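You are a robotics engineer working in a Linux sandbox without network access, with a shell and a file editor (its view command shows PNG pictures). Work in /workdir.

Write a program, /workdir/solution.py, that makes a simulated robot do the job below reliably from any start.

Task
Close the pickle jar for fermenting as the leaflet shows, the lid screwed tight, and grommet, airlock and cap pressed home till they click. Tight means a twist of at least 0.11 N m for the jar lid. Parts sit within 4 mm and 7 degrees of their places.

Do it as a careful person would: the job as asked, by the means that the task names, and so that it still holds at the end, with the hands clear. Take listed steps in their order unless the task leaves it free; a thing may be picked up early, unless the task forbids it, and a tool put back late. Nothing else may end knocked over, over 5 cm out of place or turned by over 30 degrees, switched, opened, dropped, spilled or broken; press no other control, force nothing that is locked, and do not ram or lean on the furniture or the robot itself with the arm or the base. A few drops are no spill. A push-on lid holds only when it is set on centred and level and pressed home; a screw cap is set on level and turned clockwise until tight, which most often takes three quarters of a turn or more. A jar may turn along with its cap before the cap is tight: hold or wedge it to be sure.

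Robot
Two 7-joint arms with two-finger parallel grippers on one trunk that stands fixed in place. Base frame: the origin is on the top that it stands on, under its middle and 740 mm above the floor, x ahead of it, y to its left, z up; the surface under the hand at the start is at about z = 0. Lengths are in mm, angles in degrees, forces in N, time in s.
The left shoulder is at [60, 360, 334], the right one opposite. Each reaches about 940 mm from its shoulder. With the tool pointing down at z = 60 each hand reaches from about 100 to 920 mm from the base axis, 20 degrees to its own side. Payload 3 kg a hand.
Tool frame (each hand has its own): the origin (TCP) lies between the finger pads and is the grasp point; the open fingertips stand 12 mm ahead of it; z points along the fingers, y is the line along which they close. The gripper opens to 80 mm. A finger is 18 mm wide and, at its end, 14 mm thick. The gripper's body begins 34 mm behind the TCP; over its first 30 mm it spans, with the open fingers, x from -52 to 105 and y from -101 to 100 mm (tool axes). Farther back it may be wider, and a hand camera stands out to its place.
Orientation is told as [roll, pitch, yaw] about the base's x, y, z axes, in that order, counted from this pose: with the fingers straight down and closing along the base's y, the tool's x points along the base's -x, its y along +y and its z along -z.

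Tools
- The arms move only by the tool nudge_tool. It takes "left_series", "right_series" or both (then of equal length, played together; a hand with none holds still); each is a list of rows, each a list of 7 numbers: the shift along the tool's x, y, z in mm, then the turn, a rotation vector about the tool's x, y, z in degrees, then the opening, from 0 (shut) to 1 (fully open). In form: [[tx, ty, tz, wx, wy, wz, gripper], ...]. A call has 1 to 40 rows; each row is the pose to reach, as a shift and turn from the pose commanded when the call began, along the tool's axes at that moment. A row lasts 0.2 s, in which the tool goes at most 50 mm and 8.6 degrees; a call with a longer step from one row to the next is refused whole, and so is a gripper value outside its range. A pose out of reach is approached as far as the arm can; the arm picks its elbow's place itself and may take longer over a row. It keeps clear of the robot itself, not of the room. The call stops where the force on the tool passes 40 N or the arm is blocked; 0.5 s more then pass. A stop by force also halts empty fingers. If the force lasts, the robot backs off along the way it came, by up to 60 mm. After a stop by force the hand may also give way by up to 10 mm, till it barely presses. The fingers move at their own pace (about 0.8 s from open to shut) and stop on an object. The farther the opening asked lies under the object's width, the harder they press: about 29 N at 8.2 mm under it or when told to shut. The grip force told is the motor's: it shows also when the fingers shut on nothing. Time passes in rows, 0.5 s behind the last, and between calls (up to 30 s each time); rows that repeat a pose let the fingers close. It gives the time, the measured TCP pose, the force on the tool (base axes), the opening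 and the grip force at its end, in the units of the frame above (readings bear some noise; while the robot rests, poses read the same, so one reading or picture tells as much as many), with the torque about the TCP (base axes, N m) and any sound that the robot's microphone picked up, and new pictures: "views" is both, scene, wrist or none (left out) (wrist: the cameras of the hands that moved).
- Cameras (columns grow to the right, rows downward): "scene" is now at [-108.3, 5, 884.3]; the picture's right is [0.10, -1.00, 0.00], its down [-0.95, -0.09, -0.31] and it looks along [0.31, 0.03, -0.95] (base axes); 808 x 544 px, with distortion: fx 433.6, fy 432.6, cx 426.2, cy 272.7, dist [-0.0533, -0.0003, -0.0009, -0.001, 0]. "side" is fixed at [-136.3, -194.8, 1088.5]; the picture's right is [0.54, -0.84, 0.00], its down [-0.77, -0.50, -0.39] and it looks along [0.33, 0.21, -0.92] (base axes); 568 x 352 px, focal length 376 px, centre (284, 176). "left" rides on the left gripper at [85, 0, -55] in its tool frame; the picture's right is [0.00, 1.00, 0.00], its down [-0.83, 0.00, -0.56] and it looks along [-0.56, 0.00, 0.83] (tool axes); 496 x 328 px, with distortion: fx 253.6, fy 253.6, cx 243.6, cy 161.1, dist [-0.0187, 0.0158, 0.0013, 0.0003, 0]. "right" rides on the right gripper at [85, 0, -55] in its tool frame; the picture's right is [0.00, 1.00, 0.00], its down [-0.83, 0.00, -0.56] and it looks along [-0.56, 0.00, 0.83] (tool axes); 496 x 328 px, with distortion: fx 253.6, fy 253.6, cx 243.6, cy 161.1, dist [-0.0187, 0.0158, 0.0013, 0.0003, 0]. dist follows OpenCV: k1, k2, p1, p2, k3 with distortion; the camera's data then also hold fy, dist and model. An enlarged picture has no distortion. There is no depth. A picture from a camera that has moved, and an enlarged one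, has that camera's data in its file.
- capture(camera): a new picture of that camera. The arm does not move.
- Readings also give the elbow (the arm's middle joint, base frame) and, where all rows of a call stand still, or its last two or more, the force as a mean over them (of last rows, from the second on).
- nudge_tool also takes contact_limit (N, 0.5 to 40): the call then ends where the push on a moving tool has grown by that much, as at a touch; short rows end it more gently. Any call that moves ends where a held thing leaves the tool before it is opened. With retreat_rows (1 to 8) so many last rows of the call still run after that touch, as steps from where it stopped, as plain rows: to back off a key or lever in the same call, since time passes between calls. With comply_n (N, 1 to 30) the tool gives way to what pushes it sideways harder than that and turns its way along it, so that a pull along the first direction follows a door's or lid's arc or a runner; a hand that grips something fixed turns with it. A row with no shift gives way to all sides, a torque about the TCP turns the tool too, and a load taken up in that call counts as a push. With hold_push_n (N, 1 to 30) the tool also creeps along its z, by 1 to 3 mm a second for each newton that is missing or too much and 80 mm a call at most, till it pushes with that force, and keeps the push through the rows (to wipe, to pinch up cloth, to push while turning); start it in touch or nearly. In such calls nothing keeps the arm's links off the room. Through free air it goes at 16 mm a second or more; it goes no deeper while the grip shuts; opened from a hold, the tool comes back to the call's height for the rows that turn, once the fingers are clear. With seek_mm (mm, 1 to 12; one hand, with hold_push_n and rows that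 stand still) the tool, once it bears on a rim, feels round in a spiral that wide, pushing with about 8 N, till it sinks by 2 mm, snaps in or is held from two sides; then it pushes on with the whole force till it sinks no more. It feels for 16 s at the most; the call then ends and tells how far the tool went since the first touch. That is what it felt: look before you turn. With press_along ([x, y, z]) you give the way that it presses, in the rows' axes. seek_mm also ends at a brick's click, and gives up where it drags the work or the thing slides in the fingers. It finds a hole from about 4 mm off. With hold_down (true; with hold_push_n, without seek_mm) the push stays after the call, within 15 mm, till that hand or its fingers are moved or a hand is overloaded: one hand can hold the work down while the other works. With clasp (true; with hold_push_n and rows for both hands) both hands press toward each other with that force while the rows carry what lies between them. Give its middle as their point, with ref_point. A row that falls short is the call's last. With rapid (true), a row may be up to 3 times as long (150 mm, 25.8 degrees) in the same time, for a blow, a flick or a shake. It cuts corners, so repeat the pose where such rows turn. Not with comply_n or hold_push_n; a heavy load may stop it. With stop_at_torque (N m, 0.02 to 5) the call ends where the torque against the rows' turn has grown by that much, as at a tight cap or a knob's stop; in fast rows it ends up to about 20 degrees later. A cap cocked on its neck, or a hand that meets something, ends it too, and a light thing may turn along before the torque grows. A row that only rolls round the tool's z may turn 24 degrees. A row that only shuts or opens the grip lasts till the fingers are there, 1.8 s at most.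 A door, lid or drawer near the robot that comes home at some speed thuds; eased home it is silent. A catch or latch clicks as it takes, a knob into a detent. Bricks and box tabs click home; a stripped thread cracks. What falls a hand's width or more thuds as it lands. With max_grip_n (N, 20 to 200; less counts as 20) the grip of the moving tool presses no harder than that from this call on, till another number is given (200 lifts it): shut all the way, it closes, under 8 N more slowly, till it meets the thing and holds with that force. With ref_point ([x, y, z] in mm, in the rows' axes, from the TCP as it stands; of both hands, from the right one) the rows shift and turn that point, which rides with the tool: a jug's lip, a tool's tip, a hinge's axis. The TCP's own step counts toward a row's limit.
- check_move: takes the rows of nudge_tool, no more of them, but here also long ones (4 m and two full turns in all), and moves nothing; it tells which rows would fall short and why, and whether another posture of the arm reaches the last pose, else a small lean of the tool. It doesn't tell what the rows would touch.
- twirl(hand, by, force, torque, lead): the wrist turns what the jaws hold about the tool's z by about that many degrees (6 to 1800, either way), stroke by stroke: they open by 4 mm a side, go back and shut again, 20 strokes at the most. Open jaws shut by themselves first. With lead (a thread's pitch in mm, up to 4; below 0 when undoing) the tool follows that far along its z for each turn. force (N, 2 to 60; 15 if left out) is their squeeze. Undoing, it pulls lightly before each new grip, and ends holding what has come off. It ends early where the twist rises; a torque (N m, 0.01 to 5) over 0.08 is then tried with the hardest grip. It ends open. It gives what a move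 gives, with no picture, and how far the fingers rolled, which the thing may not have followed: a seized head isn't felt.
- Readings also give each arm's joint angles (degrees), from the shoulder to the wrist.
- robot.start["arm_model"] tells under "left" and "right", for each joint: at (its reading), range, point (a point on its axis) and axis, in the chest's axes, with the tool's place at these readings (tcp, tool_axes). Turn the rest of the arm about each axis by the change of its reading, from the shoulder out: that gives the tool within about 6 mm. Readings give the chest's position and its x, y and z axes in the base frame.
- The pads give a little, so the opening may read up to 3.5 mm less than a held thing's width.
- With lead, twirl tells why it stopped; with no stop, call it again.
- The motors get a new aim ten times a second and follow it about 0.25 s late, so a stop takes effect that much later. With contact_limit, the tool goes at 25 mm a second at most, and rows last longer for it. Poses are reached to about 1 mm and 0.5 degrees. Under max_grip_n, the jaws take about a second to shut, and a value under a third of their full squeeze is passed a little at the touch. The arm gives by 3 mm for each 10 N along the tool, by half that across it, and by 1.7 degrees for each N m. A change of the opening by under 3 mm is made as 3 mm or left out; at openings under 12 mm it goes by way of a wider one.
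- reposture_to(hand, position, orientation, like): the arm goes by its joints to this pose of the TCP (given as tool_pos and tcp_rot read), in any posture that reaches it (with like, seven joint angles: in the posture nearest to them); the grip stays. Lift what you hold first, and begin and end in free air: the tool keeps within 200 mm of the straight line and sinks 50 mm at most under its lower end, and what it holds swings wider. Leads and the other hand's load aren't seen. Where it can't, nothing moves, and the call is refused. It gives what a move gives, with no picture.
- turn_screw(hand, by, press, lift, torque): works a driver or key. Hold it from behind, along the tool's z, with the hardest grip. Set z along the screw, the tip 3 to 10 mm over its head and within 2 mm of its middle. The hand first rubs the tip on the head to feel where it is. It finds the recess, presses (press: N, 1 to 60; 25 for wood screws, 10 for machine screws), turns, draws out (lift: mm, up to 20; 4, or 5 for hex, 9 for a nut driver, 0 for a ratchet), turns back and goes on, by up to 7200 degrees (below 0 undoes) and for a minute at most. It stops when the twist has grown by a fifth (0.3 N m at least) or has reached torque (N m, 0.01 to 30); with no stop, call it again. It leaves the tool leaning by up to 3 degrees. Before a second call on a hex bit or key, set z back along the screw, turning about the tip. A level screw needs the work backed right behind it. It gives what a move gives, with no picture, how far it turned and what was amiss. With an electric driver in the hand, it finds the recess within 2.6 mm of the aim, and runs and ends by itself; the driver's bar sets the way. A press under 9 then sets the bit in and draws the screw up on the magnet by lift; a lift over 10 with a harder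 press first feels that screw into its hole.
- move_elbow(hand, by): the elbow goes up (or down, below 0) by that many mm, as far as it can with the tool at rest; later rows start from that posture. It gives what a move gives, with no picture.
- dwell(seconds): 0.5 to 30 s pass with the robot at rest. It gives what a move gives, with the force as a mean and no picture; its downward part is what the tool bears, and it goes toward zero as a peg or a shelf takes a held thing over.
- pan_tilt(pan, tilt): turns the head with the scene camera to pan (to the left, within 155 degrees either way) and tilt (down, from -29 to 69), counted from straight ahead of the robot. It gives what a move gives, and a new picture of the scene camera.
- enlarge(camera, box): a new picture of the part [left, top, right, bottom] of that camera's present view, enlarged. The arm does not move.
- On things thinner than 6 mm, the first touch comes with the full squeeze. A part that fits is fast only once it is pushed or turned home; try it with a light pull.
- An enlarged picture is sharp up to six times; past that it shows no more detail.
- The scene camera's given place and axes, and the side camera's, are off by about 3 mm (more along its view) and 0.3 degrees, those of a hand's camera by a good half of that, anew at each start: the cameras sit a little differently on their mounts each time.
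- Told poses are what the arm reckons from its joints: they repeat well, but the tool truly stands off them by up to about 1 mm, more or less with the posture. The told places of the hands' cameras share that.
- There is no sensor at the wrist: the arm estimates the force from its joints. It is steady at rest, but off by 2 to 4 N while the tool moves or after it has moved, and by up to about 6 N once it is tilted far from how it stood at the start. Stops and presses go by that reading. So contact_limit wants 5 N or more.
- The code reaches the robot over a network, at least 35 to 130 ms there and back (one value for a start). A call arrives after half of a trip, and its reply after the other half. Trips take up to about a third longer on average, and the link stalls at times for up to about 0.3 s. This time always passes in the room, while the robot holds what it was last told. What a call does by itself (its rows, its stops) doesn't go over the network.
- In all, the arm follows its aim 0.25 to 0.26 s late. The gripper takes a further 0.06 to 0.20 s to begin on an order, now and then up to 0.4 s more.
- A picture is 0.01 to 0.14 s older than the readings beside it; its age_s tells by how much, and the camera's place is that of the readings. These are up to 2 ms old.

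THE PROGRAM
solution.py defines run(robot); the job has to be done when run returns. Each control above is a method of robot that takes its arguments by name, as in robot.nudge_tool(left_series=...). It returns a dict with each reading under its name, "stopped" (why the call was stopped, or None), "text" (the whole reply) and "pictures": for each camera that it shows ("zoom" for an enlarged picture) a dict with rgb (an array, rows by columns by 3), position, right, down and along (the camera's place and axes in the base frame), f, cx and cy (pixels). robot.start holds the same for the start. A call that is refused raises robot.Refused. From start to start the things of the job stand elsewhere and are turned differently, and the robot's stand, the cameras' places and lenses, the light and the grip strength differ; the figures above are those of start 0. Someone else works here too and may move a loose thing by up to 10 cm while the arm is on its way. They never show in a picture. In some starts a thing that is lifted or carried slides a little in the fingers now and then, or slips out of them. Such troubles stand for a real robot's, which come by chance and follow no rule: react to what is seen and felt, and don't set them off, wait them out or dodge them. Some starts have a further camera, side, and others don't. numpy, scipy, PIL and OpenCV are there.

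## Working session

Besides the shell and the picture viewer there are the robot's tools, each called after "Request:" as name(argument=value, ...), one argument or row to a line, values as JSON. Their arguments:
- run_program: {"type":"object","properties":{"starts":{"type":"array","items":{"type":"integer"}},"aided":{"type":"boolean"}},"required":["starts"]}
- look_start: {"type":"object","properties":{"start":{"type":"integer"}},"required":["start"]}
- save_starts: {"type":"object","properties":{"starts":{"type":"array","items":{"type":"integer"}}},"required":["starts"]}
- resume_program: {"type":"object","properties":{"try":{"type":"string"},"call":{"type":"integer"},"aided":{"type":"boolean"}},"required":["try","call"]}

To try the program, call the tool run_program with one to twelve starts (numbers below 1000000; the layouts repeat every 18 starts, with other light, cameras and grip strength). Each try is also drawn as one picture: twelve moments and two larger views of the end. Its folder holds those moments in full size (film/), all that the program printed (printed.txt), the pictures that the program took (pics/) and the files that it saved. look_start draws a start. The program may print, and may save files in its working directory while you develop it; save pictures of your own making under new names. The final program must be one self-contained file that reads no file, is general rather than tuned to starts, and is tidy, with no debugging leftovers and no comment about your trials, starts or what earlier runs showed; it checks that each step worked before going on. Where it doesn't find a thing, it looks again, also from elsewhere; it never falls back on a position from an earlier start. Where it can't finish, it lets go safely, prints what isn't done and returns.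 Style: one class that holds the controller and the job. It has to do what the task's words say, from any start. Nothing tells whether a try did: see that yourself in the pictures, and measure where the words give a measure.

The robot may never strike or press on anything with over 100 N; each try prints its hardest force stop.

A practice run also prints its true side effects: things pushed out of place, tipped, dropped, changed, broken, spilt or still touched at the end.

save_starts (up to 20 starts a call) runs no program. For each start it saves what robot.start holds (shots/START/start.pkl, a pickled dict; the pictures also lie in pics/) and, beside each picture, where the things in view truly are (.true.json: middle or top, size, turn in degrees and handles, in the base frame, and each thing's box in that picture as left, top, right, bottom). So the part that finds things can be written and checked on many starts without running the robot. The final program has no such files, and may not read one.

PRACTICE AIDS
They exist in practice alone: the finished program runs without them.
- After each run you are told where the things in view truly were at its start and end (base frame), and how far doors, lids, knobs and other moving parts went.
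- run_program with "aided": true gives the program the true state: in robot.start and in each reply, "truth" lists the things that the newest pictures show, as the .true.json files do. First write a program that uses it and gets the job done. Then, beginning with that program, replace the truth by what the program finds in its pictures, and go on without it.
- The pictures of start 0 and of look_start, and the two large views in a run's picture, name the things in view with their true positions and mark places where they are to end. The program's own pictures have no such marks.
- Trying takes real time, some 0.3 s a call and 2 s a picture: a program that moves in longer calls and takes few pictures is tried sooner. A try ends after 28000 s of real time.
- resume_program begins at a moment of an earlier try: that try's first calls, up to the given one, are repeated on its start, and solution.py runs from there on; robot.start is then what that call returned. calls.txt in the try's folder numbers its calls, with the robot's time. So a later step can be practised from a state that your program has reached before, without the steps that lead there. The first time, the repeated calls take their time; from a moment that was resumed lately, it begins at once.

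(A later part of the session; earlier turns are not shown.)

```bash
cd /workdir; cat src/e_vision.py src/f_shapes.py
```

```text
    # ------------------------------------------------------------------ seeing edges

    @staticmethod
    def project(picture, points):
        """The pixels at which points show in a picture, and their depths."""
        local = (points - picture["position"]) @ np.array([picture["right"], picture["down"], picture["along"]]).T
        x, y = np.moveaxis(np.clip(local[..., :2] / np.maximum(local[..., 2:], 1), -1.6, 1.6), -1, 0)
        if "dist" in picture:
            k1, k2, p1, p2, k3 = picture["dist"]
            r2 = x * x + y * y
            gain = 1 + r2 * (k1 + r2 * (k2 + r2 * k3))
            x, y = (x * gain + 2 * p1 * x * y + p2 * (r2 + 2 * x * x),
                    y * gain + 2 * p2 * x * y + p1 * (r2 + 2 * y * y))
        pixels = np.stack([picture["f"] * x + picture["cx"], picture.get("fy", picture["f"]) * y + picture["cy"]], -1)
        return pixels, local[..., 2]

    @staticmethod
    def sample(image, pixels):
        """The image's values at these pixels; zero outside it."""
        flat = pixels.reshape(-1, 2).astype(np.float32) - PIXEL_MIDDLE
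        padded = np.resize(flat, (-(-len(flat) // 1024), 1024, 2))
        values = cv2.remap(image, padded, None, cv2.INTER_LINEAR).reshape(-1, *image.shape[2:])
        return values[:len(flat)].reshape(pixels.shape[:-1] + image.shape[2:])

    @staticmethod
    def edges(picture, blur):
        """The strength and direction of the colour edges, blurred by so many pixels, as a structure tensor."""
        image = cv2.GaussianBlur(picture["rgb"].astype(np.float32), (0, 0), blur)
        grey = image.mean(axis=2, keepdims=True)
        level = cv2.GaussianBlur(grey, (0, 0), 5 * blur)[..., None] + 20
        image = np.dstack([grey, 2 * (image - grey)])
        across, down = (cv2.Sobel(image, cv2.CV_32F, *order) * 0.31 * blur / level for order in ((1, 0), (0, 1)))
        return np.dstack([(across * across).sum(2), (across * down).sum(2), (down * down).sum(2)])

    def support(self, picture, edges, points, tangents):
        """How clearly, from 0 to 1, the picture shows an edge along the tangent at each point."""
        pixels = self.project(picture, points)[0]
        u, v = np.moveaxis(self.project(picture, points + 0.1 * tangents)[0] - pixels, -1, 0)
        uu, uv, vv = np.moveaxis(self.sample(edges, pixels), -1, 0)
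        across = np.maximum((uu * v * v - 2 * uv * u * v + vv * u * u) / (u * u + v * v + 1e-12), 0)
        strength = np.maximum(np.sqrt(across) - 2 * np.sqrt(np.maximum(uu + vv - across, 0)), 0)
        return strength / (strength + FAINT_EDGE)

    @staticmethod
    def lattice(spans, step):
        """All shifts within these spans, one step apart."""
        lines = [np.arange(-(span // step), span // step + 0.5) * step for span in spans]
        return np.stack(np.meshgrid(*lines, indexing="ij"), -1).reshape(-1, len(spans))

    def climb(self, rate, best, step, finest):
        """Climbs from the given values to where the rating is highest, in ever smaller steps."""
        moves = self.lattice(np.ones(len(best)), 1)
        for _ in range(40):
            ratings = rate(best + step * moves)
            best = best + step * moves[ratings.argmax()]
            if not moves[ratings.argmax()].any():
                step /= 2
                if step < finest:
                    break
        return best, ratings.max()

    def calibrate(self, hand, picture):
        """Finds a hand camera's true place on its gripper from the dark-to-bright edges of the open fingers."""
        place, axes = self.pose(hand)
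        half = round(self.reading[hand + "_width"]) / 2
        line = np.vstack([np.linspace(*edge, 16) for edge in FINGER_EDGES])
        dark, bright = (np.vstack([(line + [0, half + aside, 0]) * [1, side, 1] for side in (-1, 1)])
                        for aside in (-0.4, 0.4))
        grey = cv2.GaussianBlur(picture["rgb"].astype(np.float32).mean(axis=2), (0, 0), 0.8)

        def rate(shifts):
            pad, finger = (self.sample(grey, self.project(picture, place + (points - shifts[:, None]) @ axes.T)[0])
                           for points in (dark, bright))
            return np.sqrt(np.maximum(finger - pad, 0)).mean(axis=1)

        shifts = self.lattice((7, 7, 7), 0.5)
        shift = self.climb(rate, shifts[rate(shifts).argmax()], 0.25, 0.03)[0]
        self.mounts[hand] = {key: np.asarray(picture[key]) @ axes for key in ("right", "down", "along")}
        self.mounts[hand]["position"] = (picture["position"] - place) @ axes + shift

    def mounted(self, hand, picture):
        """A hand camera's picture with its calibrated place and the fingers that show in it."""
        place, axes = self.pose(hand)
        picture = dict(picture, **{key: axes @ vector for key, vector in self.mounts[hand].items()})
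        return dict(picture, position=place + picture["position"], hand=(place, axes, self.reading[hand + "_width"]))

    # ------------------------------------------------------------------ fitting shapes

    @staticmethod
    def extent(name):
        """A thing's radius and height."""
        return max(body[0] for body in SHAPES[name][0]), SHAPES[name][0][-1][2]

    @staticmethod
    def unit(vector):
        return vector / np.maximum(np.linalg.norm(vector, axis=-1, keepdims=True), 1e-9)

    @staticmethod
    def surface(name, place, axis, margin=0.0):
        """Points all over a thing's mantle."""
        turn = np.radians(np.arange(0, 360, 18))
        rim = np.c_[np.cos(turn), np.sin(turn)] @ np.linalg.svd(axis[None])[2][1:]
        return np.vstack([place + height * axis + (radius + margin) * rim
                          for radius, *ends in SHAPES[name][0] for height in np.linspace(*ends, 4)])

    @staticmethod
    def behind(name, place, axis, points, eye):
        """Which of the points a thing hides from the eye."""
        along, rise = (points - place) @ axis, (eye - points) @ axis + 1e-9
        start = points - place - along[..., None] * axis
        drift = eye - points - rise[..., None] * axis
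        nearest = -(start * drift).sum(-1) / ((drift * drift).sum(-1) + 1e-9)
        hidden = np.zeros(along.shape, bool)
        for radius, low, high in SHAPES[name][0]:
            enter, leave = np.clip(np.sort([(low + 0.3 - along) / rise, (high - 0.3 - along) / rise], axis=0), 0, 1)
            passing = start + np.clip(nearest, enter, leave)[..., None] * drift
            hidden |= (leave > enter) & (np.linalg.norm(passing, axis=-1) < radius - 0.3)
        return hidden

    def behind_fingers(self, picture, points):
        """Which of the points the fingers hide from their hand's camera."""
        place, axes, width = picture["hand"]
        eye, local = (picture["position"] - place) @ axes, (points - place) @ axes
        hidden = np.zeros(points.shape[:-1], bool)
        for box in FINGER_BOXES:
            for side in (-1, 1):
                corners = np.add(box, [0, width / 2, 0]) * [1, side, 1]
                enter, leave = np.sort([(corner - local) / (eye - local + 1e-9) for corner in corners], axis=0)
                hidden |= np.maximum(enter.max(-1), 0) < leave.min(-1)
        return hidden

    def outline(self, name, place, axis, picture, others=()):
        """Points on those edges of a thing that the picture can show, and the edges' directions there."""
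        eye = picture["position"]
        aside = self.unit(np.cross(axis, eye - place + 1e-6))
        toward = np.cross(aside, axis)
        bodies, marks = SHAPES[name]
        points, tangents = [], []
        for radius, low, high in bodies:
            lean = min(radius / ((eye - place) @ toward), 1)
            heights = np.arange(low + 1.5, high, 3)[:, None]
            for side in (-1, 1) if lean < 0.9 else ():
                points.append(place + heights * axis + radius * (lean * toward + side * np.sqrt(1 - lean ** 2) * aside))
                tangents.append(np.tile(axis, (len(heights), 1)))
        for radius, height in [(radius, end) for radius, *ends in bodies for end in ends] + marks:
            turn = np.linspace(0, 2 * np.pi, int(30 + radius), endpoint=False)[:, None]
            points.append(place + height * axis + radius * (np.cos(turn) * toward + np.sin(turn) * aside))
            tangents.append(np.cos(turn) * aside - np.sin(turn) * toward)
        opaque = sum(map(len, points[:-len(marks)] if name == "jar" else points))
        points, tangents = np.vstack(points), np.vstack(tangents)
        pixels = self.project(picture, points)[0]
        seen = ((pixels > 3) & (pixels < np.array(picture["rgb"].shape[1::-1]) - 3)).all(axis=1)
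        seen[:opaque] &= ~self.behind(name, place, axis, points[:opaque], eye)
        for solid in others:
            seen &= ~self.behind(*solid, points, eye)
        if "hand" in picture:
            seen &= ~self.behind_fingers(picture, points)
        return points[seen], tangents[seen]

    def fit(self, picture, name, place, axis, freedoms, spans, others=(), trust=0.0):
        """Fits a thing's outline to the picture's edges; gives its place, its axis and how well it fits.

        Each freedom is a shift and a turn about the thing's middle, of about a millimetre, searched within its span.
        The given pose is kept unless another fits better by about as much as it is trusted.
        """
        freedoms, spans = np.array(freedoms, float), np.array(spans, float)
        half = self.extent(name)[1] / 2
        scale = picture["f"] / self.project(picture, place + half * axis)[1]
        step = max(1 / scale, (np.prod(2 * spans) / 2500) ** (1 / len(spans)))
        moves, moved_so_far, quality = self.lattice(spans, step), 0.0, 0.0
        for blur in (max(0.7 * step * scale, 1.2), 2.0, 1.2):
            points, tangents = self.outline(name, place, axis, picture, others)
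            if len(points) < 25:
                return place, axis, 0.0
            edges, middle = self.edges(picture, blur), place + half * axis

            def rate(values):
                shifts = values @ freedoms
                turns = Rotation.from_rotvec(shifts[:, 3:]).as_matrix().transpose(0, 2, 1)
                moved = (points - middle) @ turns + middle + shifts[:, None, :3]
                far = ((moved_so_far + values) ** 2).sum(axis=1)
                return self.support(picture, edges, moved, tangents @ turns).mean(axis=1) + trust * 4 / (far + 4)

            best, quality = self.climb(rate, moves[rate(moves).argmax()], 0.5 * blur / scale, 0.1 * blur / scale)
            axis = Rotation.from_rotvec((best @ freedoms)[3:]).apply(axis)
            place = middle + (best @ freedoms)[:3] - half * axis
            moves, moved_so_far = self.lattice(np.ones(len(spans)) * 2, 1) * 0.5 * blur / scale, moved_so_far + best
        return place, axis, quality - trust * 4 / (moved_so_far @ moved_so_far + 4)
```

```bash
cd /workdir; cat src/g_survey.py devlog.py t_view.py lib.py
```

```text
    # ------------------------------------------------------------------ finding things

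    def view(self, picture):
        """Adds to a picture the depth at which the robot shows in it and its colours relative to the table's wood."""
        balls = [self.mast] + [np.c_[self.bulk(hand, self.joints(hand))[0], self.balls[:, 3]] for hand in HANDS]
        for hand in HANDS:
            place, axes = self.pose(hand)
            fingers = self.finger_balls(self.reading[hand + "_width"])
            balls.append(np.c_[place + fingers[:, :3] @ axes.T, fingers[:, 3] + 4])
        balls = np.vstack(balls)
        pixels, depths = self.project(picture, balls[:, :3])
        slant = np.linalg.norm(balls[:, :3] - picture["position"], axis=1) / np.maximum(depths, 1)
        cover = np.full(picture["rgb"].shape[:2], 1e4, np.float32)
        for i in np.argsort(-depths):
            if depths[i] > 1.5 * balls[i, 3] + 40 and slant[i] < 1.8:
                radius = (balls[i, 3] + 2) * picture["f"] / depths[i] * np.sqrt(slant[i])
                cv2.circle(cover, tuple(pixels[i].astype(int).tolist()), int(radius) + 1, float(depths[i]), -1)
        red, green, blue = np.moveaxis(np.log(picture["rgb"].astype(np.float32) + 6), -1, 0)
        view = dict(picture, cover=cover, colour=np.dstack([red - green, blue - green, green]))
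        table = np.c_[self.lattice((270, 520), 15) + [230, 0]] @ np.eye(3)[:2]
        colours = self.sample(view["colour"], self.project(view, table)[0])
        woody = self.in_sight(view, table) & (np.abs(colours[:, :2] - WOOD) < WOOD_SPREAD).all(axis=1)
        if woody.sum() < 60:
            return None
        view["colour"] -= np.median(colours[woody], axis=0)
        return view

    def in_sight(self, view, points):
        """Which points lie in the picture and are not hidden by the robot."""
        pixels, depths = self.project(view, points)
        return (depths > 50) & (self.sample(view["cover"], pixels) > depths)

    def cover(self, view, points):
        """Marks the part of a view that a convex thing with these points on it takes up."""
        pixels, depths = self.project(view, points)
        near = depths > 0.55 * np.linalg.norm(points - view["position"], axis=1)
        if near.sum() > 2:
            cv2.fillConvexPoly(view["cover"], cv2.convexHull(pixels[near].astype(np.int32)), 0)

    def cover_thing(self, view, name, place, axis):
        self.cover(view, self.surface(name, place, axis, 3))

    def cover_leaflet(self, view):
        if self.leaflet is not None:
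            x, y, heading = self.leaflet
            along, across = self.lattice((1, 1), 0.0625).T
            faces = np.c_[along / 2, across / 2, 1 - np.abs(across)] * LEAFLET
            self.cover(view, Rotation.from_euler("z", heading, degrees=True).apply(faces) + [x, y, 0])

    @staticmethod
    def likeness(colours, name):
        """How surely, from 0 to 1, each colour is that of the named thing rather than of wood or anything else."""
        own, wood = (np.exp(-0.5 * (((colours - mean) / spread) ** 2).sum(-1))
                     for mean, spread in (COLOURS[name], COLOURS["wood"]))
        return (own / (own + (name != "wood") * wood + 0.05)).astype(np.float32)

    def layer(self, view, name, ground, height):
        """On a level grid at this height: where the view sees, and where it sees the thing's colour and wood."""
        points = ground + height * UP
        seen = self.in_sight(view, points).astype(np.float32)
        colours = self.sample(view["colour"], self.project(view, points)[0])
        own = np.max([self.likeness(colours, part) for part in [name] + self.done * (name == "jar")], axis=0)
        return np.dstack([seen, seen * own, seen * self.likeness(colours, "wood")])

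    @staticmethod
    def ground(middle, spans, step):
        """A grid of points on the table."""
        x, y = (centre + np.arange(-span, span + 1, step) for centre, span in zip(middle, spans))
        return np.dstack(np.meshgrid(x, y, [0.0], indexing="ij")).reshape(len(x), len(y), 3)

    @staticmethod
    def average(image, mask):
        return cv2.filter2D(image, -1, (mask / mask.sum()).astype(np.float32), borderType=cv2.BORDER_CONSTANT)

    def search(self, views, name, middle=TABLE_MIDDLE, spans=TABLE_SPANS):
        """Where the views best show a patch of a thing's colour and size with wood round it, and how well."""
        radius, heights = SLICES[name]
        step = 2.5 if radius < 20 else 4.0
        ground = self.ground(middle, spans, step) + (PARTS[name].seat if name in self.done else 0) * UP
        distance = np.linalg.norm(self.ground((0, 0), [step * ((radius + 18) // step)] * 2, step), axis=-1)
        total, weight = 0, 0.25
        for view in views:
            layers = np.array([self.layer(view, name, ground, height) for height in heights])
            layers = np.dstack([layers[..., :2].min(axis=0), layers[..., 0].min(axis=0) * layers[..., 2].max(axis=0)])
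            inside = self.average(layers, distance < radius - 1)
            ring = self.average(layers, (distance > radius + 4) & (distance < radius + 16))
            sight = inside[..., 0] ** 2 * np.clip(ring[..., 0], 0, 1) ** 0.5
            inside, ring = (part / (part[..., :1] + 0.01) for part in (inside, ring))
            total = total + sight * (inside[..., 1] - ring[..., 1]) * (0.25 + 0.75 * ring[..., 2])
            weight = weight + sight
        score = total / weight
        self.dbg = (ground, score)
        best = np.unravel_index(score.argmax(), score.shape)
        return ground[best] + FOOT_HEIGHTS.get(name, 0) * UP, score[best]

    def search_leaflet(self, views):
        """The place and heading near the jar at which the views best show the folded leaflet with wood round it."""
        jar = self.search(views, "jar")[0]
        ground, local = self.ground(jar[:2], [LEAFLET_RANGE + 240] * 2, 10), self.ground((0, 0), (270, 270), 10)
        shares = np.array([0.02, 0.3, 0.6, 0.85])
        layers = np.array([[self.layer(view, "leaflet", ground, share * LEAFLET[2]) for view in views] for share in shares])
        paper = (layers @ [1, 1, -3]).sum(axis=1) / (layers[..., 0].sum(axis=1) + 0.5)
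        wood, near = layers[0, ..., 2].max(axis=0), np.linalg.norm(ground - jar, axis=-1) < LEAFLET_RANGE
        found = []
        for heading in range(0, 180, 4):
            along, across = np.moveaxis(np.abs(Rotation.from_euler("z", -heading, degrees=True).apply(
                local.reshape(-1, 3)).reshape(local.shape)[..., :2]) - np.divide(LEAFLET[:2], 2), -1, 0)
            score = np.mean([self.average(level, np.maximum(along, across + share * LEAFLET[1] / 2) < 0)
                             for share, level in zip(shares, paper)], axis=0)
            score = score * self.average(wood, np.abs(np.maximum(along, across) - 20) < 15) * near
            best = np.unravel_index(score.argmax(), score.shape)
            found.append((score[best], *ground[best][:2], heading))
        return max(found)[1:]

    def picture(self, camera):
        picture = self.call("capture", camera=camera)["pictures"][camera]
        return self.mounted(camera, picture) if camera in HANDS else picture

    def look(self, cameras):
        """New views of these cameras, as far as they show the table, with a held part covered."""
        views = [view for view in map(self.view, map(self.picture, cameras)) if view is not None]
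        for view in views if self.held else ():
            self.cover_thing(view, *self.held_part())
        return views

    def covered(self, views, names):
        """Copies of the views with the leaflet and these things covered."""
        views = [dict(view, cover=view["cover"].copy()) for view in views]
        for view in views:
            self.cover_leaflet(view)
            for name in self.things.keys() & names:
                self.cover_thing(view, name, *self.things[name])
        return views

    def fixed_cameras(self):
        return [camera for camera in self.robot.start["pictures"] if camera not in HANDS]

    def look_from(self, spot):
        """Points a hand's camera straight down from a spot high above the table and gives its view."""
        hands = [self.held[0]] if self.held else HANDS
        turns = [(self.rotation(0, CAMERA_PITCH, yaw), abs(yaw) / 20) for yaw in (0, -15, 15, -60, 60, 180)]
        offset = self.mounts[hands[0]]["position"]
        plan = self.approach(self.plan(hands, [(spot - axes @ offset, axes, cost, 0 * UP) for axes, cost in turns]))
        return self.look([plan["hand"]]) if plan else []

    def survey(self, wanted):
        """Looks over the table, from further places if need be, till the wanted things are found."""
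        first = self.leaflet is None
        self.views = self.look_from(np.array(LOOKOUTS[0], float))
        for spot in LOOKOUTS[1:]:
            self.views += self.look_from(np.array(spot, float)) + self.look(self.fixed_cameras())
            if first:
                self.leaflet = self.search_leaflet(self.views)
            found = self.find_things()
            missing = [name for name in wanted if name not in found]
            if not missing:
                return
        raise Trouble("not found: " + ", ".join(missing))

    def vessel(self):
        """The thing by which the jar is best seen from above."""
        return "lid" if "lid" in self.done else "jar"

    def loose(self):
        """The jar and the parts that stand about, the largest first."""
        taken = ["jar", *self.done, self.held and self.held[1]]
        return [self.vessel()] + [name for name in SLICES if name not in taken]

    def spot(self, views, name, others, *area):
        """Where the views show a thing once the others are covered, or None."""
        stack = ["jar"] + self.done if name != self.vessel() else []
        place, score = self.search(self.covered(views, others + stack), name, *area)
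        return place if score > (JAR_SIGHTED if name == self.vessel() else SIGHTED) + 0.08 * (len(views) == 1) else None

    def find_things(self):
        """Searches the survey's views for the jar and the loose parts and gives those that show."""
        found = []
        for name in self.loose():
            area = (self.things["grommet"][0][:2], (75, 75)) if name == "airlock" and not self.done and "grommet" in found else ()
            place = self.spot(self.views, name, found, *area)
            if place is not None:
                self.note(name, place)
                found.append(name)
        if {"grommet", "airlock"} <= set(found) and not self.done:
            self.things["block"] = ((self.things["grommet"][0] + self.things["airlock"][0]) / 2 * [1, 1, 0], UP)
        return found

    def note(self, name, place, axis=UP):
        """Notes where a thing stands, and with it those that it stands together with."""
        stack = ["jar"] + self.done
        company = ["block"] if name == "airlock" else stack if name in stack and name != "press" else []
        if name in self.things:
            shift = (place - self.things[name][0]) * [1, 1, 0]
            self.things.update({other: (self.things[other][0] + shift, UP) for other in company if other in self.things})
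        self.things[name] = (place, axis)

    def glance(self, hand):
        """Looks whether the things in a hand's view are still in their places, and tells if one has been moved."""
        views, moved = self.look([hand]), False
        for name in self.loose() if views else ():
            was, others = self.things[name][0], [other for other in self.loose() if other != name]
            place = self.spot(views, name, others, was[:2], (125, 125))
            top = was + (SLICES[name][1][-1] - FOOT_HEIGHTS.get(name, 0)) * UP
            if (place is not None and np.linalg.norm((place - was)[:2]) > (28 if name == self.vessel() else 20)
                    and self.in_sight(self.covered(views, others)[0], top)):
                self.note(name, place)
                moved = True
        return moved

    def close_up(self, hand, name, place, axis, margin):
        """An enlarged picture of a thing from a hand's camera."""
        camera = self.mounted(hand, self.robot.start["pictures"][hand])
        size = np.array(camera["rgb"].shape[1::-1])
        radius, height = self.extent(name)
        ends = place + np.outer([max(height - 90, 0), height], axis)
        pixels, depths = self.project(camera, ends)
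        reach = ((radius + margin) * camera["f"] / np.maximum(depths, 30))[:, None] * 1.1
        low, high = (np.clip(corner, 0, size) for corner in ((pixels - reach).min(axis=0), (pixels + reach).max(axis=0)))
        if (high - low).min() < 12:
            raise Trouble(f"the {name} is out of the {hand} camera's view")
        return self.mounted(hand, self.call("enlarge", camera=hand, box=np.r_[low, high].astype(int).tolist())["pictures"]["zoom"])

    def pinpoint(self, hand, name, span, rise=0.0, trust=0.0):
        """Measures a standing thing's place in a close-up and gives it, with how well the outline fits."""
        place, axis = self.things[name]
        others = [self.held_part()] if self.held else []
        # Of a bell in the airlock the top still shows, through the cup's mouth.
        others += [(other, self.things[other][0] - 8 * (name == "bell") * UP, UP) for other in self.done if other != name]
        freedoms, spans = (np.r_[SLIDE, RAISE], (span, span, rise)) if rise else (SLIDE, (span, span))
        picture = self.close_up(hand, name, place, axis, span + 3)
        place, _, quality = self.fit(picture, name, place, axis, freedoms, spans, others, trust)
        return place, quality

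    def held_part(self):
        """The name, place and axis of the part in the hand."""
        hand, name, offset, axis = self.held
        place, axes = self.pose(hand)
        return name, place + axes @ offset, axes @ axis

    def check_held(self):
        hand, name = self.held[:2]
        if abs(self.reading[hand + "_width"] - PARTS[name].width) > 7:
            self.held = None
            raise Trouble(f"the {name} is not in the {hand} hand")

    def measure_held(self):
        """Measures in a close-up how the held part sits between the fingers."""
        self.check_held()
        hand = self.held[0]
        name, place, axis = self.held_part()
        tool, axes = self.pose(hand)
        picture = self.close_up(hand, name, place, axis, 10)
        swing = axes[:, 1] / max(self.extent(name)[0], self.extent(name)[1] / 2)
        freedoms, spans = [np.r_[axes[:, 0], 0, 0, 0], np.r_[axes[:, 2], 0, 0, 0], np.r_[0, 0, 0, swing]], (7, 7, 5)
        if name == "grommet":
            # Squeezed flat between black pads, it shows too little for more than how far it has slid down.
            picture["right"] = picture["right"] * min((self.reading[hand + "_width"] + 2) / (2 * self.extent(name)[0]), 1)
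            freedoms, spans = RAISE, (4,)
        place, axis, quality = self.fit(picture, name, place, axis, freedoms, spans, trust=TRUST)
        if quality < (GLASS_FITS if name == "airlock" else FITS) and name != "grommet":
            raise Trouble(f"the {name} does not sit in the {hand} hand as it should")
        self.held = (hand, name, (place - tool) @ axes, axis @ axes)

import pickle, time, traceback, sys
LOG=open('log.txt','w',buffering=1)
def log(*a): print(*a,file=LOG)
def r1(v): return np.round(np.asarray(v,float),1).tolist()
class Logged(PickleJarRobot):
    T={}; heard=[]; n=0; npic=0
    def call(self, control, **a):
        try: r=PickleJarRobot.call(self,control,**a)
        except self.robot.Refused as e:
            log('   REFUSED',control,str(e)[:150]); raise
        self.n+=1
        if 'truth' in r: self.T=dict(self.T,**{t['name'].split()[-1]:t for t in r['truth']})
        h=a.get('hand') or ('left' if 'left_series' in a else 'right')
        ex=[x[x.find("):")+1:][:110] for x in r['text'].split('\n') if not x.startswith(('left_','right_','time','chest','head','stops so','every row','truth')) and 'joints allow' not in x]
        self.heard+=[x[7:] for x in ex if x.startswith('heard')]+[x[7:] for x in r['text'].split('\n') if x.startswith('heard')][:0]
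        ex=[x for x in ex if 'hardest press' not in x]
        if control in('enlarge','capture'): return r
        if control=='check_move':
            if ex: log('   check',ex)
            return r
        o={k:v for k,v in a.items() if k not in('left_series','right_series','hand','position','orientation','like')}
        log('%6.1f %s %s'%(r['time'],control[:5],h[0]),r[h+'_tool_pos'],r[h+'_tcp_rot'],'F',r[h+'_force'],'Mz',r[h+'_moment'][2],'w',r[h+'_width'],r[h+'_grip_force'],np.round(r[h+'_joint angles']).astype(int).tolist() if r.get('stopped') and 'asked' not in r['stopped'] else '',o or '',ex or '')
        return r
    def err(self,name,place,axis):
        t=self.T.get(name)
        if not t: return ''
        return 'err %s tilt %s'%(r1(place+axis*t['size'][2]/2*(1 if t['tilt']<20 else 1)-t['centre']),t['tilt'])
    def fit(self,picture,name,place,axis,freedoms,spans,others=(),trust=0.):
        out=PickleJarRobot.fit(self,picture,name,place,axis,freedoms,spans,others,trust)
        self.npic+=1
        pickle.dump(dict(picture=picture,name=name,place=place,axis=axis,freedoms=freedoms,spans=spans,others=others,out=out,truth=self.T),open('fit%03d_%s.pkl'%(self.npic,name),'wb'))
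        log('   FIT%03d %s %s moved %s lean %.1f q %.2f'%(self.npic,name,r1(out[0]),r1(out[0]-place),np.degrees(np.arccos(min(1,out[1][2]))),out[2]),self.err(name,*out[:2]))
        return out
    def look(self,cameras):
        V=PickleJarRobot.look(self,cameras)
        for v in V:
            self.npic+=1
            pickle.dump(dict(view={k:x for k,x in v.items() if k not in('colour','cover')},reading={k:x for k,x in self.reading.items() if k not in('pictures','truth')},things=dict(self.things),held=self.held,done=list(self.done),leaflet=self.leaflet,truth=self.T),open('view%03d.pkl'%self.npic,'wb'))
        return V
    def search(self,views,name,*a):
        out=PickleJarRobot.search(self,views,name,*a)
        was=self.things.get(name)
        if len(views)>1 or (out[1]>0.3 and was is not None and np.linalg.norm((out[0]-was[0])[:2])>15): log('   search',name,len(views),r1(out[0]),'%.2f'%out[1],self.err(name,out[0],UP))
        return out
    def way_clear(self,*a):
        ok=PickleJarRobot.way_clear(self,*a)
        if not ok: log('   WAY not clear')
        return ok
    def approach(self,plans):
        p=PickleJarRobot.approach(self,plans)
        if plans: log('   plan',p and (p['hand'],'park',p['park'],'room',round(p['room']),r1(p['joints'])))
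        return p
def traced(n):
    f=getattr(Logged,n)
    def g(self,*a,**k):
        log('==',n,*[x for x in a if isinstance(x,str)])
        try: return f(self,*a,**k)
        except Exception as e:
            log('!!',n,repr(e)[:200]); raise
    setattr(Logged,n,g)
for n in "survey pick_up set_down insert mount screw_lid recover tamp inspect".split():
    if hasattr(Logged,n): traced(n)
from lib import *
def restore(f):
    d=pickle.load(open(f,'rb')); i=int(re.search(r'start(\d+)',f).group(1)); j=bot(i%18)
    j.reading=d['reading']; j.things=d['things']; j.held=d['held']; j.done=d['done']; j.leaflet=d['leaflet']
    j.picture=lambda c:d['view']
    return j,d
if __name__=='__main__':
  for f in sys.argv[1:]:
    j,d=restore(f); v=j.view(d['view']); print(f,'uncovered',(v['cover']>0).mean(),j.search([v],'press',j.things['press'][0][:2],(125,125)))
    v=j.look(['right'])[0]; print('   with leaflet',(v['cover']>0).mean(),j.search([v],'press',j.things['press'][0][:2],(125,125)))
import pickle,json,glob,time,sys,re
def build(parts='b_init c_kin d_move e_vision f_shapes g_survey h_job'.split(),extra=''):
    import os
    return open('src/a_head.py').read()+extra+''.join(open(f'src/{p}.py').read() for p in parts if os.path.exists(f'src/{p}.py'))
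exec(build())
class Stub:
    def __init__(s,st): s.start=st
def load(i): return pickle.load(open(f'shots/{i}/start.pkl','rb'))
def truth(i):
    T={}
    for k in range(i%18,54,18):
      for f in glob.glob(f'shots/{k}/pics/*.true.json'):
        for t in json.load(open(f))['things']: T[t['name'].split()[-1]]=t
    return T
def bot(i): return PickleJarRobot(Stub(load(i)))
```

Request:
run_program(
  starts=[40,41,42,43,44,45,46,47,48,49,50,51],
  aided=true,
)

```text
start 40: the program ran to its end; ended at 215 s after 150 calls; force stops 0; side effects: none; picture: runs/020_start40/film.png
truly, at the start (base frame, mm): pickle jar middle [190.0, -10.0, 85.0], turned -107.0 degrees; pickle press middle [307.0, 155.0, 20.0], turned -114.0 degrees; stoneware weight middle [140.0, -182.0, 15.0], turned -111.0 degrees; airlock bell middle [44.0, 239.0, 22.0], turned -106.0 degrees; jar lid middle [75.0, 144.0, 17.0], turned -110.0 degrees; rubber grommet middle [268.0, -192.0, 29.0], turned -94.0 degrees; airlock middle [263.0, -254.0, 49.0], turned -94.0 degrees; dust cap middle [152.0, -273.0, 7.0], turned -68.0 degrees; leaflet middle [514.0, 272.0, 133.0], turned -90.0 degrees; parts block middle [265.0, -224.0, 14.0], turned -94.0 degrees
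truly, at the end (base frame, mm): pickle jar middle [190.0, -10.0, 85.0], turned -107.0 degrees; pickle press middle [307.0, 155.0, 20.0], turned -114.0 degrees; stoneware weight middle [140.0, -182.0, 15.0], turned -111.0 degrees; airlock bell middle [-34.0, 224.0, 22.0], turned -105.0 degrees; jar lid middle [75.0, 144.0, 17.0], turned -110.0 degrees; rubber grommet middle [269.0, -192.0, 34.0], turned -99.0 degrees; airlock middle [309.0, -254.0, 30.0], turned -85.0 degrees; dust cap middle [157.0, -258.0, 7.0], turned -66.0 degrees
grommet [269.0, -191.0, 35.0] 39; airlock [309.0, -254.0, 30.0] 111;     ~~~~~~~~~~~~~~~^^^^^^
  File "solution.py", line 985, in hover_over
    raise Trouble(f"the {name} does not stand where it was seen")
<run_path>.Trouble: the bell does not stand where it was seen

cap [157.0, -258.0, 7.0] 0; 775

start 41: the program ran to its end; ended at 207 s after 154 calls; force stops 0; side effects: none; picture: runs/020_start41/film.png
truly, at the start (base frame, mm): pickle jar middle [114.0, -169.0, 85.0], turned 63.0 degrees; pickle press middle [-45.0, -179.0, 20.0], turned 100.0 degrees; stoneware weight middle [235.0, -16.0, 15.0], turned 90.0 degrees; airlock bell middle [176.0, -425.0, 22.0], turned 96.0 degrees; jar lid middle [286.0, -315.0, 17.0], turned 96.0 degrees; rubber grommet middle [121.0, 104.0, 29.0], turned 119.0 degrees; airlock middle [91.0, 158.0, 49.0], turned 119.0 degrees; dust cap middle [213.0, 127.0, 7.0], turned 85.0 degrees
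truly, at the end (base frame, mm): pickle jar middle [114.0, -169.0, 85.0], turned 63.0 degrees; pickle press middle [-45.0, -179.0, 20.0], turned 100.0 degrees; stoneware weight middle [235.0, -16.0, 15.0], turned 90.0 degrees; jar lid middle [286.0, -315.0, 17.0], turned 96.0 degrees; rubber grommet middle [124.0, 103.0, 36.0], turned 82.0 degrees; airlock middle [91.0, 158.0, 49.0], turned 118.0 degrees; dust cap middle [217.0, 130.0, 7.0], turned 85.0 degrees
grommet [124.0, 103.0, 36.0] 74; airlock [91.0, 158.0, 49.0] 0; bell [200.0, -440.0, 22.0] 0; cap [217.0, 130.0, 7.0] 0; 760

start 42: the program ran to its end; ended at 184 s after 140 calls; force stops 1, the hardest at 40 N; side effects: none; picture: runs/020_start42/film.png
truly, at the start (base frame, mm): pickle jar middle [196.0, 41.0, 85.0], turned -111.0 degrees; pickle press middle [138.0, 211.0, 20.0], turned -122.0 degrees; stoneware weight middle [68.0, -139.0, 15.0], turned -80.0 degrees; airlock bell middle [292.0, 226.0, 22.0], turned -107.0 degrees; jar lid middle [8.0, 204.0, 17.0], turned -87.0 degrees; rubber grommet middle [217.0, -109.0, 29.0], turned -76.0 degrees; airlock middle [232.0, -170.0, 49.0], turned -76.0 degrees; dust cap middle [101.0, -222.0, 7.0], turned -89.0 degrees; leaflet middle [491.0, 338.0, 133.0], turned -99.0 degrees
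truly, at the end (base frame, mm): pickle jar middle [196.0, 41.0, 85.0], turned -111.0 degrees; pickle press middle [138.0, 211.0, 20.0], turned -122.0 degrees; stoneware weight middle [68.0, -139.0, 15.0], turned -80.0 degrees; airlock bell middle [294.0, 227.0, 22.0], turned -107.0 degrees; jar lid middle [8.0, 204.0, 17.0], turned -87.0 degrees; rubber grommet middle [216.0, -109.0, 36.0], turned -85.0 degrees; airlock middle [664.0, -254.0, 8.0], turned 167.0 degrees; dust cap middle [101.0, -222.0, 7.0], turned -89.0 degrees
grommet [216.0, -109.0, 36.0] 54; airlock [647.0, -254.0, 16.0] 90; the right hand was stopped on its way: stopped in row 9 (right hand): the force on the tool passed its limit at 40 N (the readings are from after the stop); the commanded pose is now the measured one

bell [294.0, 227.0, 22.0] 0; ~^^^^^^^^^^^^^
  File "solution.py", line 991, in pick_up
    raise Trouble(f"the fingers met something above the {name}: {stopped}")
<run_path>.Trouble: the fingers met something above the cap: None

652

start 43: the program ran to its end; ended at 251 s after 174 calls; force stops 0; side effects: none; picture: runs/020_start43/film.png
truly, at the start (base frame, mm): pickle jar middle [229.0, 28.0, 85.0], turned -102.0 degrees; pickle press middle [224.0, 167.0, 20.0], turned -89.0 degrees; stoneware weight middle [145.0, -97.0, 15.0], turned -79.0 degrees; airlock bell middle [138.0, 247.0, 22.0], turned -92.0 degrees; jar lid middle [53.0, 183.0, 17.0], turned -107.0 degrees; rubber grommet middle [282.0, -114.0, 29.0], turned -106.0 degrees; airlock middle [265.0, -174.0, 49.0], turned -106.0 degrees; dust cap middle [-10.0, -231.0, 7.0], turned -59.0 degrees; leaflet middle [422.0, 408.0, 133.0], turned -96.0 degrees
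truly, at the end (base frame, mm): pickle jar middle [229.0, 28.0, 85.0], turned -102.0 degrees; pickle press middle [224.0, 167.0, 20.0], turned -89.0 degrees; stoneware weight middle [145.0, -97.0, 15.0], turned -79.0 degrees; airlock bell middle [141.0, 230.0, 22.0], turned -91.0 degrees; jar lid middle [53.0, 183.0, 17.0], turned -107.0 degrees; rubber grommet middle [282.0, -113.0, 35.0], turned -124.0 degrees; airlock middle [265.0, -173.0, 49.0], turned -103.0 degrees; dust cap middle [-22.0, -212.0, 7.0], turned -59.0 degrees; leaflet middle [422.0, 408.0, 133.0], turned -96.0 degrees
grommet [282.0, -113.0, 35.0] 35; airlock [265.0, -173.0, 49.0] 0; bell [141.0, 230.0, 22.0] 0; cap [-22.0, -212.0, 7.0] 0; 903

start 44: the program ran to its end; ended at 206 s after 153 calls; force stops 0; side effects: none; picture: runs/020_start44/film.png
truly, at the start (base frame, mm): pickle jar middle [404.0, 225.0, 85.0], turned 100.0 degrees; pickle press middle [382.0, 39.0, 20.0], turned 88.0 degrees; stoneware weight middle [401.0, 432.0, 15.0], turned 60.0 degrees; airlock bell middle [452.0, -109.0, 22.0], turned 61.0 degrees; jar lid middle [515.0, 97.0, 17.0], turned 85.0 degrees; rubber grommet middle [264.0, 328.0, 29.0], turned 111.0 degrees; airlock middle [242.0, 386.0, 49.0], turned 111.0 degrees; dust cap middle [342.0, 568.0, 7.0], turned 58.0 degrees; parts block middle [252.0, 358.0, 14.0], turned 111.0 degrees; leaflet middle [158.0, -10.0, 133.0], turned 91.0 degrees
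truly, at the end (base frame, mm): pickle jar middle [404.0, 225.0, 85.0], turned 100.0 degrees; pickle press middle [382.0, 39.0, 20.0], turned 88.0 degrees; stoneware weight middle [401.0, 432.0, 15.0], turned 60.0 degrees; airlock bell middle [451.0, -108.0, 22.0], turned 61.0 degrees; jar lid middle [515.0, 97.0, 17.0], turned 85.0 degrees; rubber grommet middle [273.0, 328.0, 38.0], turned 109.0 degrees; airlock middle [213.0, 241.0, 16.0], turned 174.0 degrees; dust cap middle [342.0, 570.0, 7.0], turned 57.0 degrees
grommet [273.0, 328.0, 38.0] 0; airlock [213.0, 241.0, 16.0] 90; bell [451.0, -108.0, 22.0] 0; cap [342.0, 570.0, 7.0] 0; 705

start 45: the program ran to its end; ended at 220 s after 165 calls; force stops 0; side effects: none; picture: runs/020_start45/film.png
truly, at the start (base frame, mm): pickle jar middle [195.0, 5.0, 85.0], turned -62.0 degrees; pickle press middle [190.0, 131.0, 20.0], turned -73.0 degrees; stoneware weight middle [53.0, -207.0, 15.0], turned -92.0 degrees; airlock bell middle [197.0, 256.0, 22.0], turned -99.0 degrees; jar lid middle [65.0, 193.0, 17.0], turned -108.0 degrees; rubber grommet middle [320.0, -77.0, 29.0], turned -64.0 degrees; airlock middle [347.0, -133.0, 49.0], turned -64.0 degrees; dust cap middle [182.0, -356.0, 7.0], turned -115.0 degrees; leaflet middle [458.0, 284.0, 133.0], turned -76.0 degrees
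truly, at the end (base frame, mm): pickle jar middle [195.0, 5.0, 85.0], turned -62.0 degrees; pickle press middle [190.0, 131.0, 20.0], turned -73.0 degrees; stoneware weight middle [53.0, -207.0, 15.0], turned -92.0 degrees; airlock bell middle [206.0, 259.0, 22.0], turned -99.0 degrees; jar lid middle [65.0, 193.0, 17.0], turned -108.0 degrees; rubber grommet middle [291.0, -73.0, 38.0], turned -132.0 degrees; airlock middle [302.0, -158.0, 26.0], turned -62.0 degrees; dust cap middle [199.0, -356.0, 7.0], turned -115.0 degrees; leaflet middle [458.0, 284.0, 133.0], turned -76.0 degrees
grommet [291.0, -73.0, 38.0] 180; airlock [302.0, -158.0, 26.0] 105; bell [206.0, 259.0, 22.0] 0; cap [199.0, -356.0, 7.0] 0; 805

start 46: the program ran to its end; ended at 237 s after 177 calls; force stops 0; side effects: none; picture: runs/020_start46/film.png
truly, at the start (base frame, mm): pickle jar middle [148.0, -10.0, 85.0], turned -89.0 degrees; pickle press middle [227.0, 234.0, 20.0], turned -82.0 degrees; stoneware weight middle [86.0, -176.0, 15.0], turned -125.0 degrees; airlock bell middle [213.0, 316.0, 22.0], turned -130.0 degrees; jar lid middle [57.0, 216.0, 17.0], turned -89.0 degrees; rubber grommet middle [339.0, -97.0, 29.0], turned -102.0 degrees; airlock middle [326.0, -158.0, 49.0], turned -102.0 degrees; dust cap middle [223.0, -166.0, 7.0], turned -90.0 degrees; leaflet middle [468.0, 224.0, 133.0], turned -105.0 degrees; parts block middle [333.0, -129.0, 14.0], turned -102.0 degrees
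truly, at the end (base frame, mm): pickle jar middle [148.0, -10.0, 85.0], turned -89.0 degrees; pickle press middle [227.0, 234.0, 20.0], turned -82.0 degrees; stoneware weight middle [86.0, -176.0, 15.0], turned -125.0 degrees; airlock bell middle [229.0, 331.0, 11.0], turned 155.0 degrees; jar lid middle [57.0, 216.0, 17.0], turned -89.0 degrees; rubber grommet middle [340.0, -97.0, 29.0], turned -86.0 degrees; airlock middle [318.0, -202.0, 30.0], turned 133.0 degrees; dust cap middle [223.0, -166.0, 7.0], turned -89.0 degrees; leaflet middle [468.0, 224.0, 133.0], turned -105.0 degrees
grommet [340.0, -97.0, 29.0] 0; airlock [318.0, -202.0, 30.0] 111; bell [229.0, 331.0, 11.0] 90; cap [223.0, -166.0, 7.0] 0; 810

start 47: the program ran to its end; ended at 234 s after 162 calls; force stops 0; side effects: none; picture: runs/020_start47/film.png
truly, at the start (base frame, mm): pickle jar middle [139.0, 13.0, 85.0], turned -110.0 degrees; pickle press middle [263.0, 139.0, 20.0], turned -118.0 degrees; stoneware weight middle [192.0, -204.0, 15.0], turned -88.0 degrees; airlock bell middle [286.0, 302.0, 22.0], turned -109.0 degrees; jar lid middle [98.0, 205.0, 17.0], turned -85.0 degrees; rubber grommet middle [331.0, -79.0, 29.0], turned -77.0 degrees; airlock middle [345.0, -139.0, 49.0], turned -77.0 degrees; dust cap middle [115.0, -172.0, 7.0], turned -106.0 degrees; leaflet middle [521.0, 239.0, 133.0], turned -92.0 degrees; parts block middle [338.0, -110.0, 14.0], turned -77.0 degrees
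truly, at the end (base frame, mm): pickle jar middle [139.0, 13.0, 85.0], turned -110.0 degrees; pickle press middle [263.0, 139.0, 20.0], turned -118.0 degrees; stoneware weight middle [192.0, -204.0, 15.0], turned -88.0 degrees; airlock bell middle [288.0, 304.0, 22.0], turned -110.0 degrees; jar lid middle [98.0, 205.0, 17.0], turned -85.0 degrees; rubber grommet middle [352.0, 13.0, 10.0], turned 86.0 degrees; airlock middle [345.0, -139.0, 49.0], turned -77.0 degrees; dust cap middle [122.0, -180.0, 7.0], turned -106.0 degrees
grommet [352.0, 13.0, 10.0] 59;  ~~~~~~~~~~~~~~~^^^^^^
  File "solution.py", line 985, in hover_over
    raise Trouble(f"the {name} does not stand where it was seen")
<run_path>.Trouble: the airlock does not stand where it was seen

bell [288.0, 304.0, 22.0] 0; cap [122.0, -180.0, 7.0] 0; 799

start 48: the program ran to its end; ended at 205 s after 171 calls; force stops 0; side effects: none; picture: runs/020_start48/film.png
truly, at the start (base frame, mm): pickle jar middle [178.0, 8.0, 85.0], turned -101.0 degrees; pickle press middle [217.0, 175.0, 20.0], turned -65.0 degrees; stoneware weight middle [39.0, -119.0, 15.0], turned -76.0 degrees; airlock bell middle [182.0, 270.0, 22.0], turned -71.0 degrees; jar lid middle [74.0, 191.0, 17.0], turned -86.0 degrees; rubber grommet middle [314.0, -41.0, 29.0], turned -106.0 degrees; airlock middle [298.0, -101.0, 49.0], turned -106.0 degrees; dust cap middle [148.0, -215.0, 7.0], turned -109.0 degrees; leaflet middle [445.0, 269.0, 133.0], turned -100.0 degrees; parts block middle [306.0, -72.0, 14.0], turned -106.0 degrees
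truly, at the end (base frame, mm): pickle jar middle [178.0, 8.0, 85.0], turned -101.0 degrees; pickle press middle [217.0, 175.0, 20.0], turned -65.0 degrees; stoneware weight middle [39.0, -119.0, 15.0], turned -76.0 degrees; airlock bell middle [192.0, 265.0, 22.0], turned -72.0 degrees; jar lid middle [74.0, 191.0, 17.0], turned -86.0 degrees; rubber grommet middle [317.0, -39.0, 36.0], turned -73.0 degrees; airlock middle [298.0, -101.0, 49.0], turned -105.0 degrees; dust cap middle [145.0, -215.0, 7.0], turned -109.0 degrees; leaflet middle [445.0, 269.0, 133.0], turned -100.0 degrees
grommet [317.0, -39.0, 36.0] 75; airlock [298.0, -101.0, 49.0] 0; bell [192.0, 265.0, 22.0] 0; cap [145.0, -215.0, 7.0] 0; 736

start 49: the program ran to its end; ended at 238 s after 175 calls; force stops 0; side effects: none; picture: runs/020_start49/film.png
truly, at the start (base frame, mm): pickle jar middle [193.0, 16.0, 85.0], turned -104.0 degrees; pickle press middle [282.0, 162.0, 20.0], turned -89.0 degrees; stoneware weight middle [129.0, -160.0, 15.0], turned -74.0 degrees; airlock bell middle [254.0, 242.0, 22.0], turned -85.0 degrees; jar lid middle [77.0, 210.0, 17.0], turned -124.0 degrees; rubber grommet middle [274.0, -169.0, 29.0], turned -121.0 degrees; airlock middle [243.0, -223.0, 49.0], turned -121.0 degrees; dust cap middle [230.0, -331.0, 7.0], turned -94.0 degrees; leaflet middle [487.0, 284.0, 133.0], turned -89.0 degrees; parts block middle [258.0, -197.0, 14.0], turned -121.0 degrees
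truly, at the end (base frame, mm): pickle jar middle [193.0, 16.0, 85.0], turned -104.0 degrees; pickle press middle [282.0, 162.0, 20.0], turned -89.0 degrees; stoneware weight middle [129.0, -160.0, 15.0], turned -74.0 degrees; airlock bell middle [254.0, 242.0, 22.0], turned -86.0 degrees; jar lid middle [77.0, 210.0, 17.0], turned -124.0 degrees; rubber grommet middle [275.0, -170.0, 29.0], turned -116.0 degrees; airlock middle [242.0, -223.0, 49.0], turned -118.0 degrees; dust cap middle [247.0, -343.0, 7.0], turned -92.0 degrees; leaflet middle [487.0, 284.0, 133.0], turned -89.0 degrees
grommet [275.0, -170.0, 29.0] 0; airlock [242.0, -223.0, 49.0] 0; bell [254.0, 242.0, 22.0] 0; cap [247.0, -343.0, 7.0] 0; 811

start 50: the program ran to its end; ended at 209 s after 166 calls; force stops 0; side effects: none; picture: runs/020_start50/film.png
truly, at the start (base frame, mm): pickle jar middle [162.0, 33.0, 85.0], turned -85.0 degrees; pickle press middle [163.0, 199.0, 20.0], turned -97.0 degrees; stoneware weight middle [42.0, -109.0, 15.0], turned -121.0 degrees; airlock bell middle [237.0, 248.0, 22.0], turned -126.0 degrees; jar lid middle [12.0, 223.0, 17.0], turned -87.0 degrees; rubber grommet middle [204.0, -136.0, 29.0], turned -81.0 degrees; airlock middle [214.0, -198.0, 49.0], turned -81.0 degrees; dust cap middle [95.0, -209.0, 7.0], turned -107.0 degrees; leaflet middle [399.0, 167.0, 133.0], turned -97.0 degrees
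truly, at the end (base frame, mm): pickle jar middle [162.0, 33.0, 85.0], turned -85.0 degrees; pickle press middle [163.0, 199.0, 20.0], turned -97.0 degrees; stoneware weight middle [42.0, -109.0, 15.0], turned -121.0 degrees; airlock bell middle [234.0, 243.0, 22.0], turned -126.0 degrees; jar lid middle [12.0, 223.0, 17.0], turned -87.0 degrees; rubber grommet middle [205.0, -136.0, 29.0], turned -87.0 degrees; airlock middle [221.0, -195.0, 69.0], turned -81.0 degrees; dust cap middle [103.0, -201.0, 7.0], turned -109.0 degrees; leaflet middle [399.0, 167.0, 133.0], turned -97.0 degrees
grommet [205.0, -136.0, 29.0] 0; airlock [221.0, -195.0, 69.0] 1; bell [234.0, 243.0, 22.0] 0; cap [103.0, -201.0, 7.0] 0; 746

start 51: the program crashed; ended at 64 s after 34 calls; force stops 0; side effects: none; picture: runs/020_start51/film.png
truly, at the start (base frame, mm): pickle jar middle [150.0, -20.0, 85.0], turned -83.0 degrees; pickle press middle [189.0, 96.0, 20.0], turned -95.0 degrees; stoneware weight middle [146.0, -186.0, 15.0], turned -116.0 degrees; airlock bell middle [186.0, 188.0, 22.0], turned -64.0 degrees; jar lid middle [67.0, 167.0, 17.0], turned -101.0 degrees; rubber grommet middle [268.0, -69.0, 29.0], turned -97.0 degrees; airlock middle [260.0, -130.0, 49.0], turned -97.0 degrees; dust cap middle [33.0, -178.0, 7.0], turned -97.0 degrees; leaflet middle [421.0, 373.0, 133.0], turned -103.0 degrees
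truly, at the end (base frame, mm): pickle jar middle [150.0, -20.0, 85.0], turned -83.0 degrees; pickle press middle [189.0, 96.0, 20.0], turned -95.0 degrees; stoneware weight middle [146.0, -186.0, 15.0], turned -116.0 degrees; airlock bell middle [186.0, 188.0, 22.0], turned -64.0 degrees; jar lid middle [67.0, 167.0, 17.0], turned -101.0 degrees; rubber grommet middle [268.0, -69.0, 29.0], turned -97.0 degrees; airlock middle [260.0, -130.0, 49.0], turned -97.0 degrees; dust cap middle [33.0, -178.0, 7.0], turned -97.0 degrees; leaflet middle [421.0, 373.0, 133.0], turned -103.0 degrees
Traceback (most recent call last):
  File "solution.py", line 1341, in run
    j.survey(SLICES); rng=np.random.default_rng(int(abs(j.things['jar'][0][0])))
    ~~~~~~~~^^^^^^^^
  File "solution.py", line 1332, in g
    try: return f(self,*a,**k)
                ~^^^^^^^^^^^^^
  File "solution.py", line 816, in survey
    raise Trouble("not found: " + ", ".join(missing))
<run_path>.Trouble: not found: bell, airlock
```

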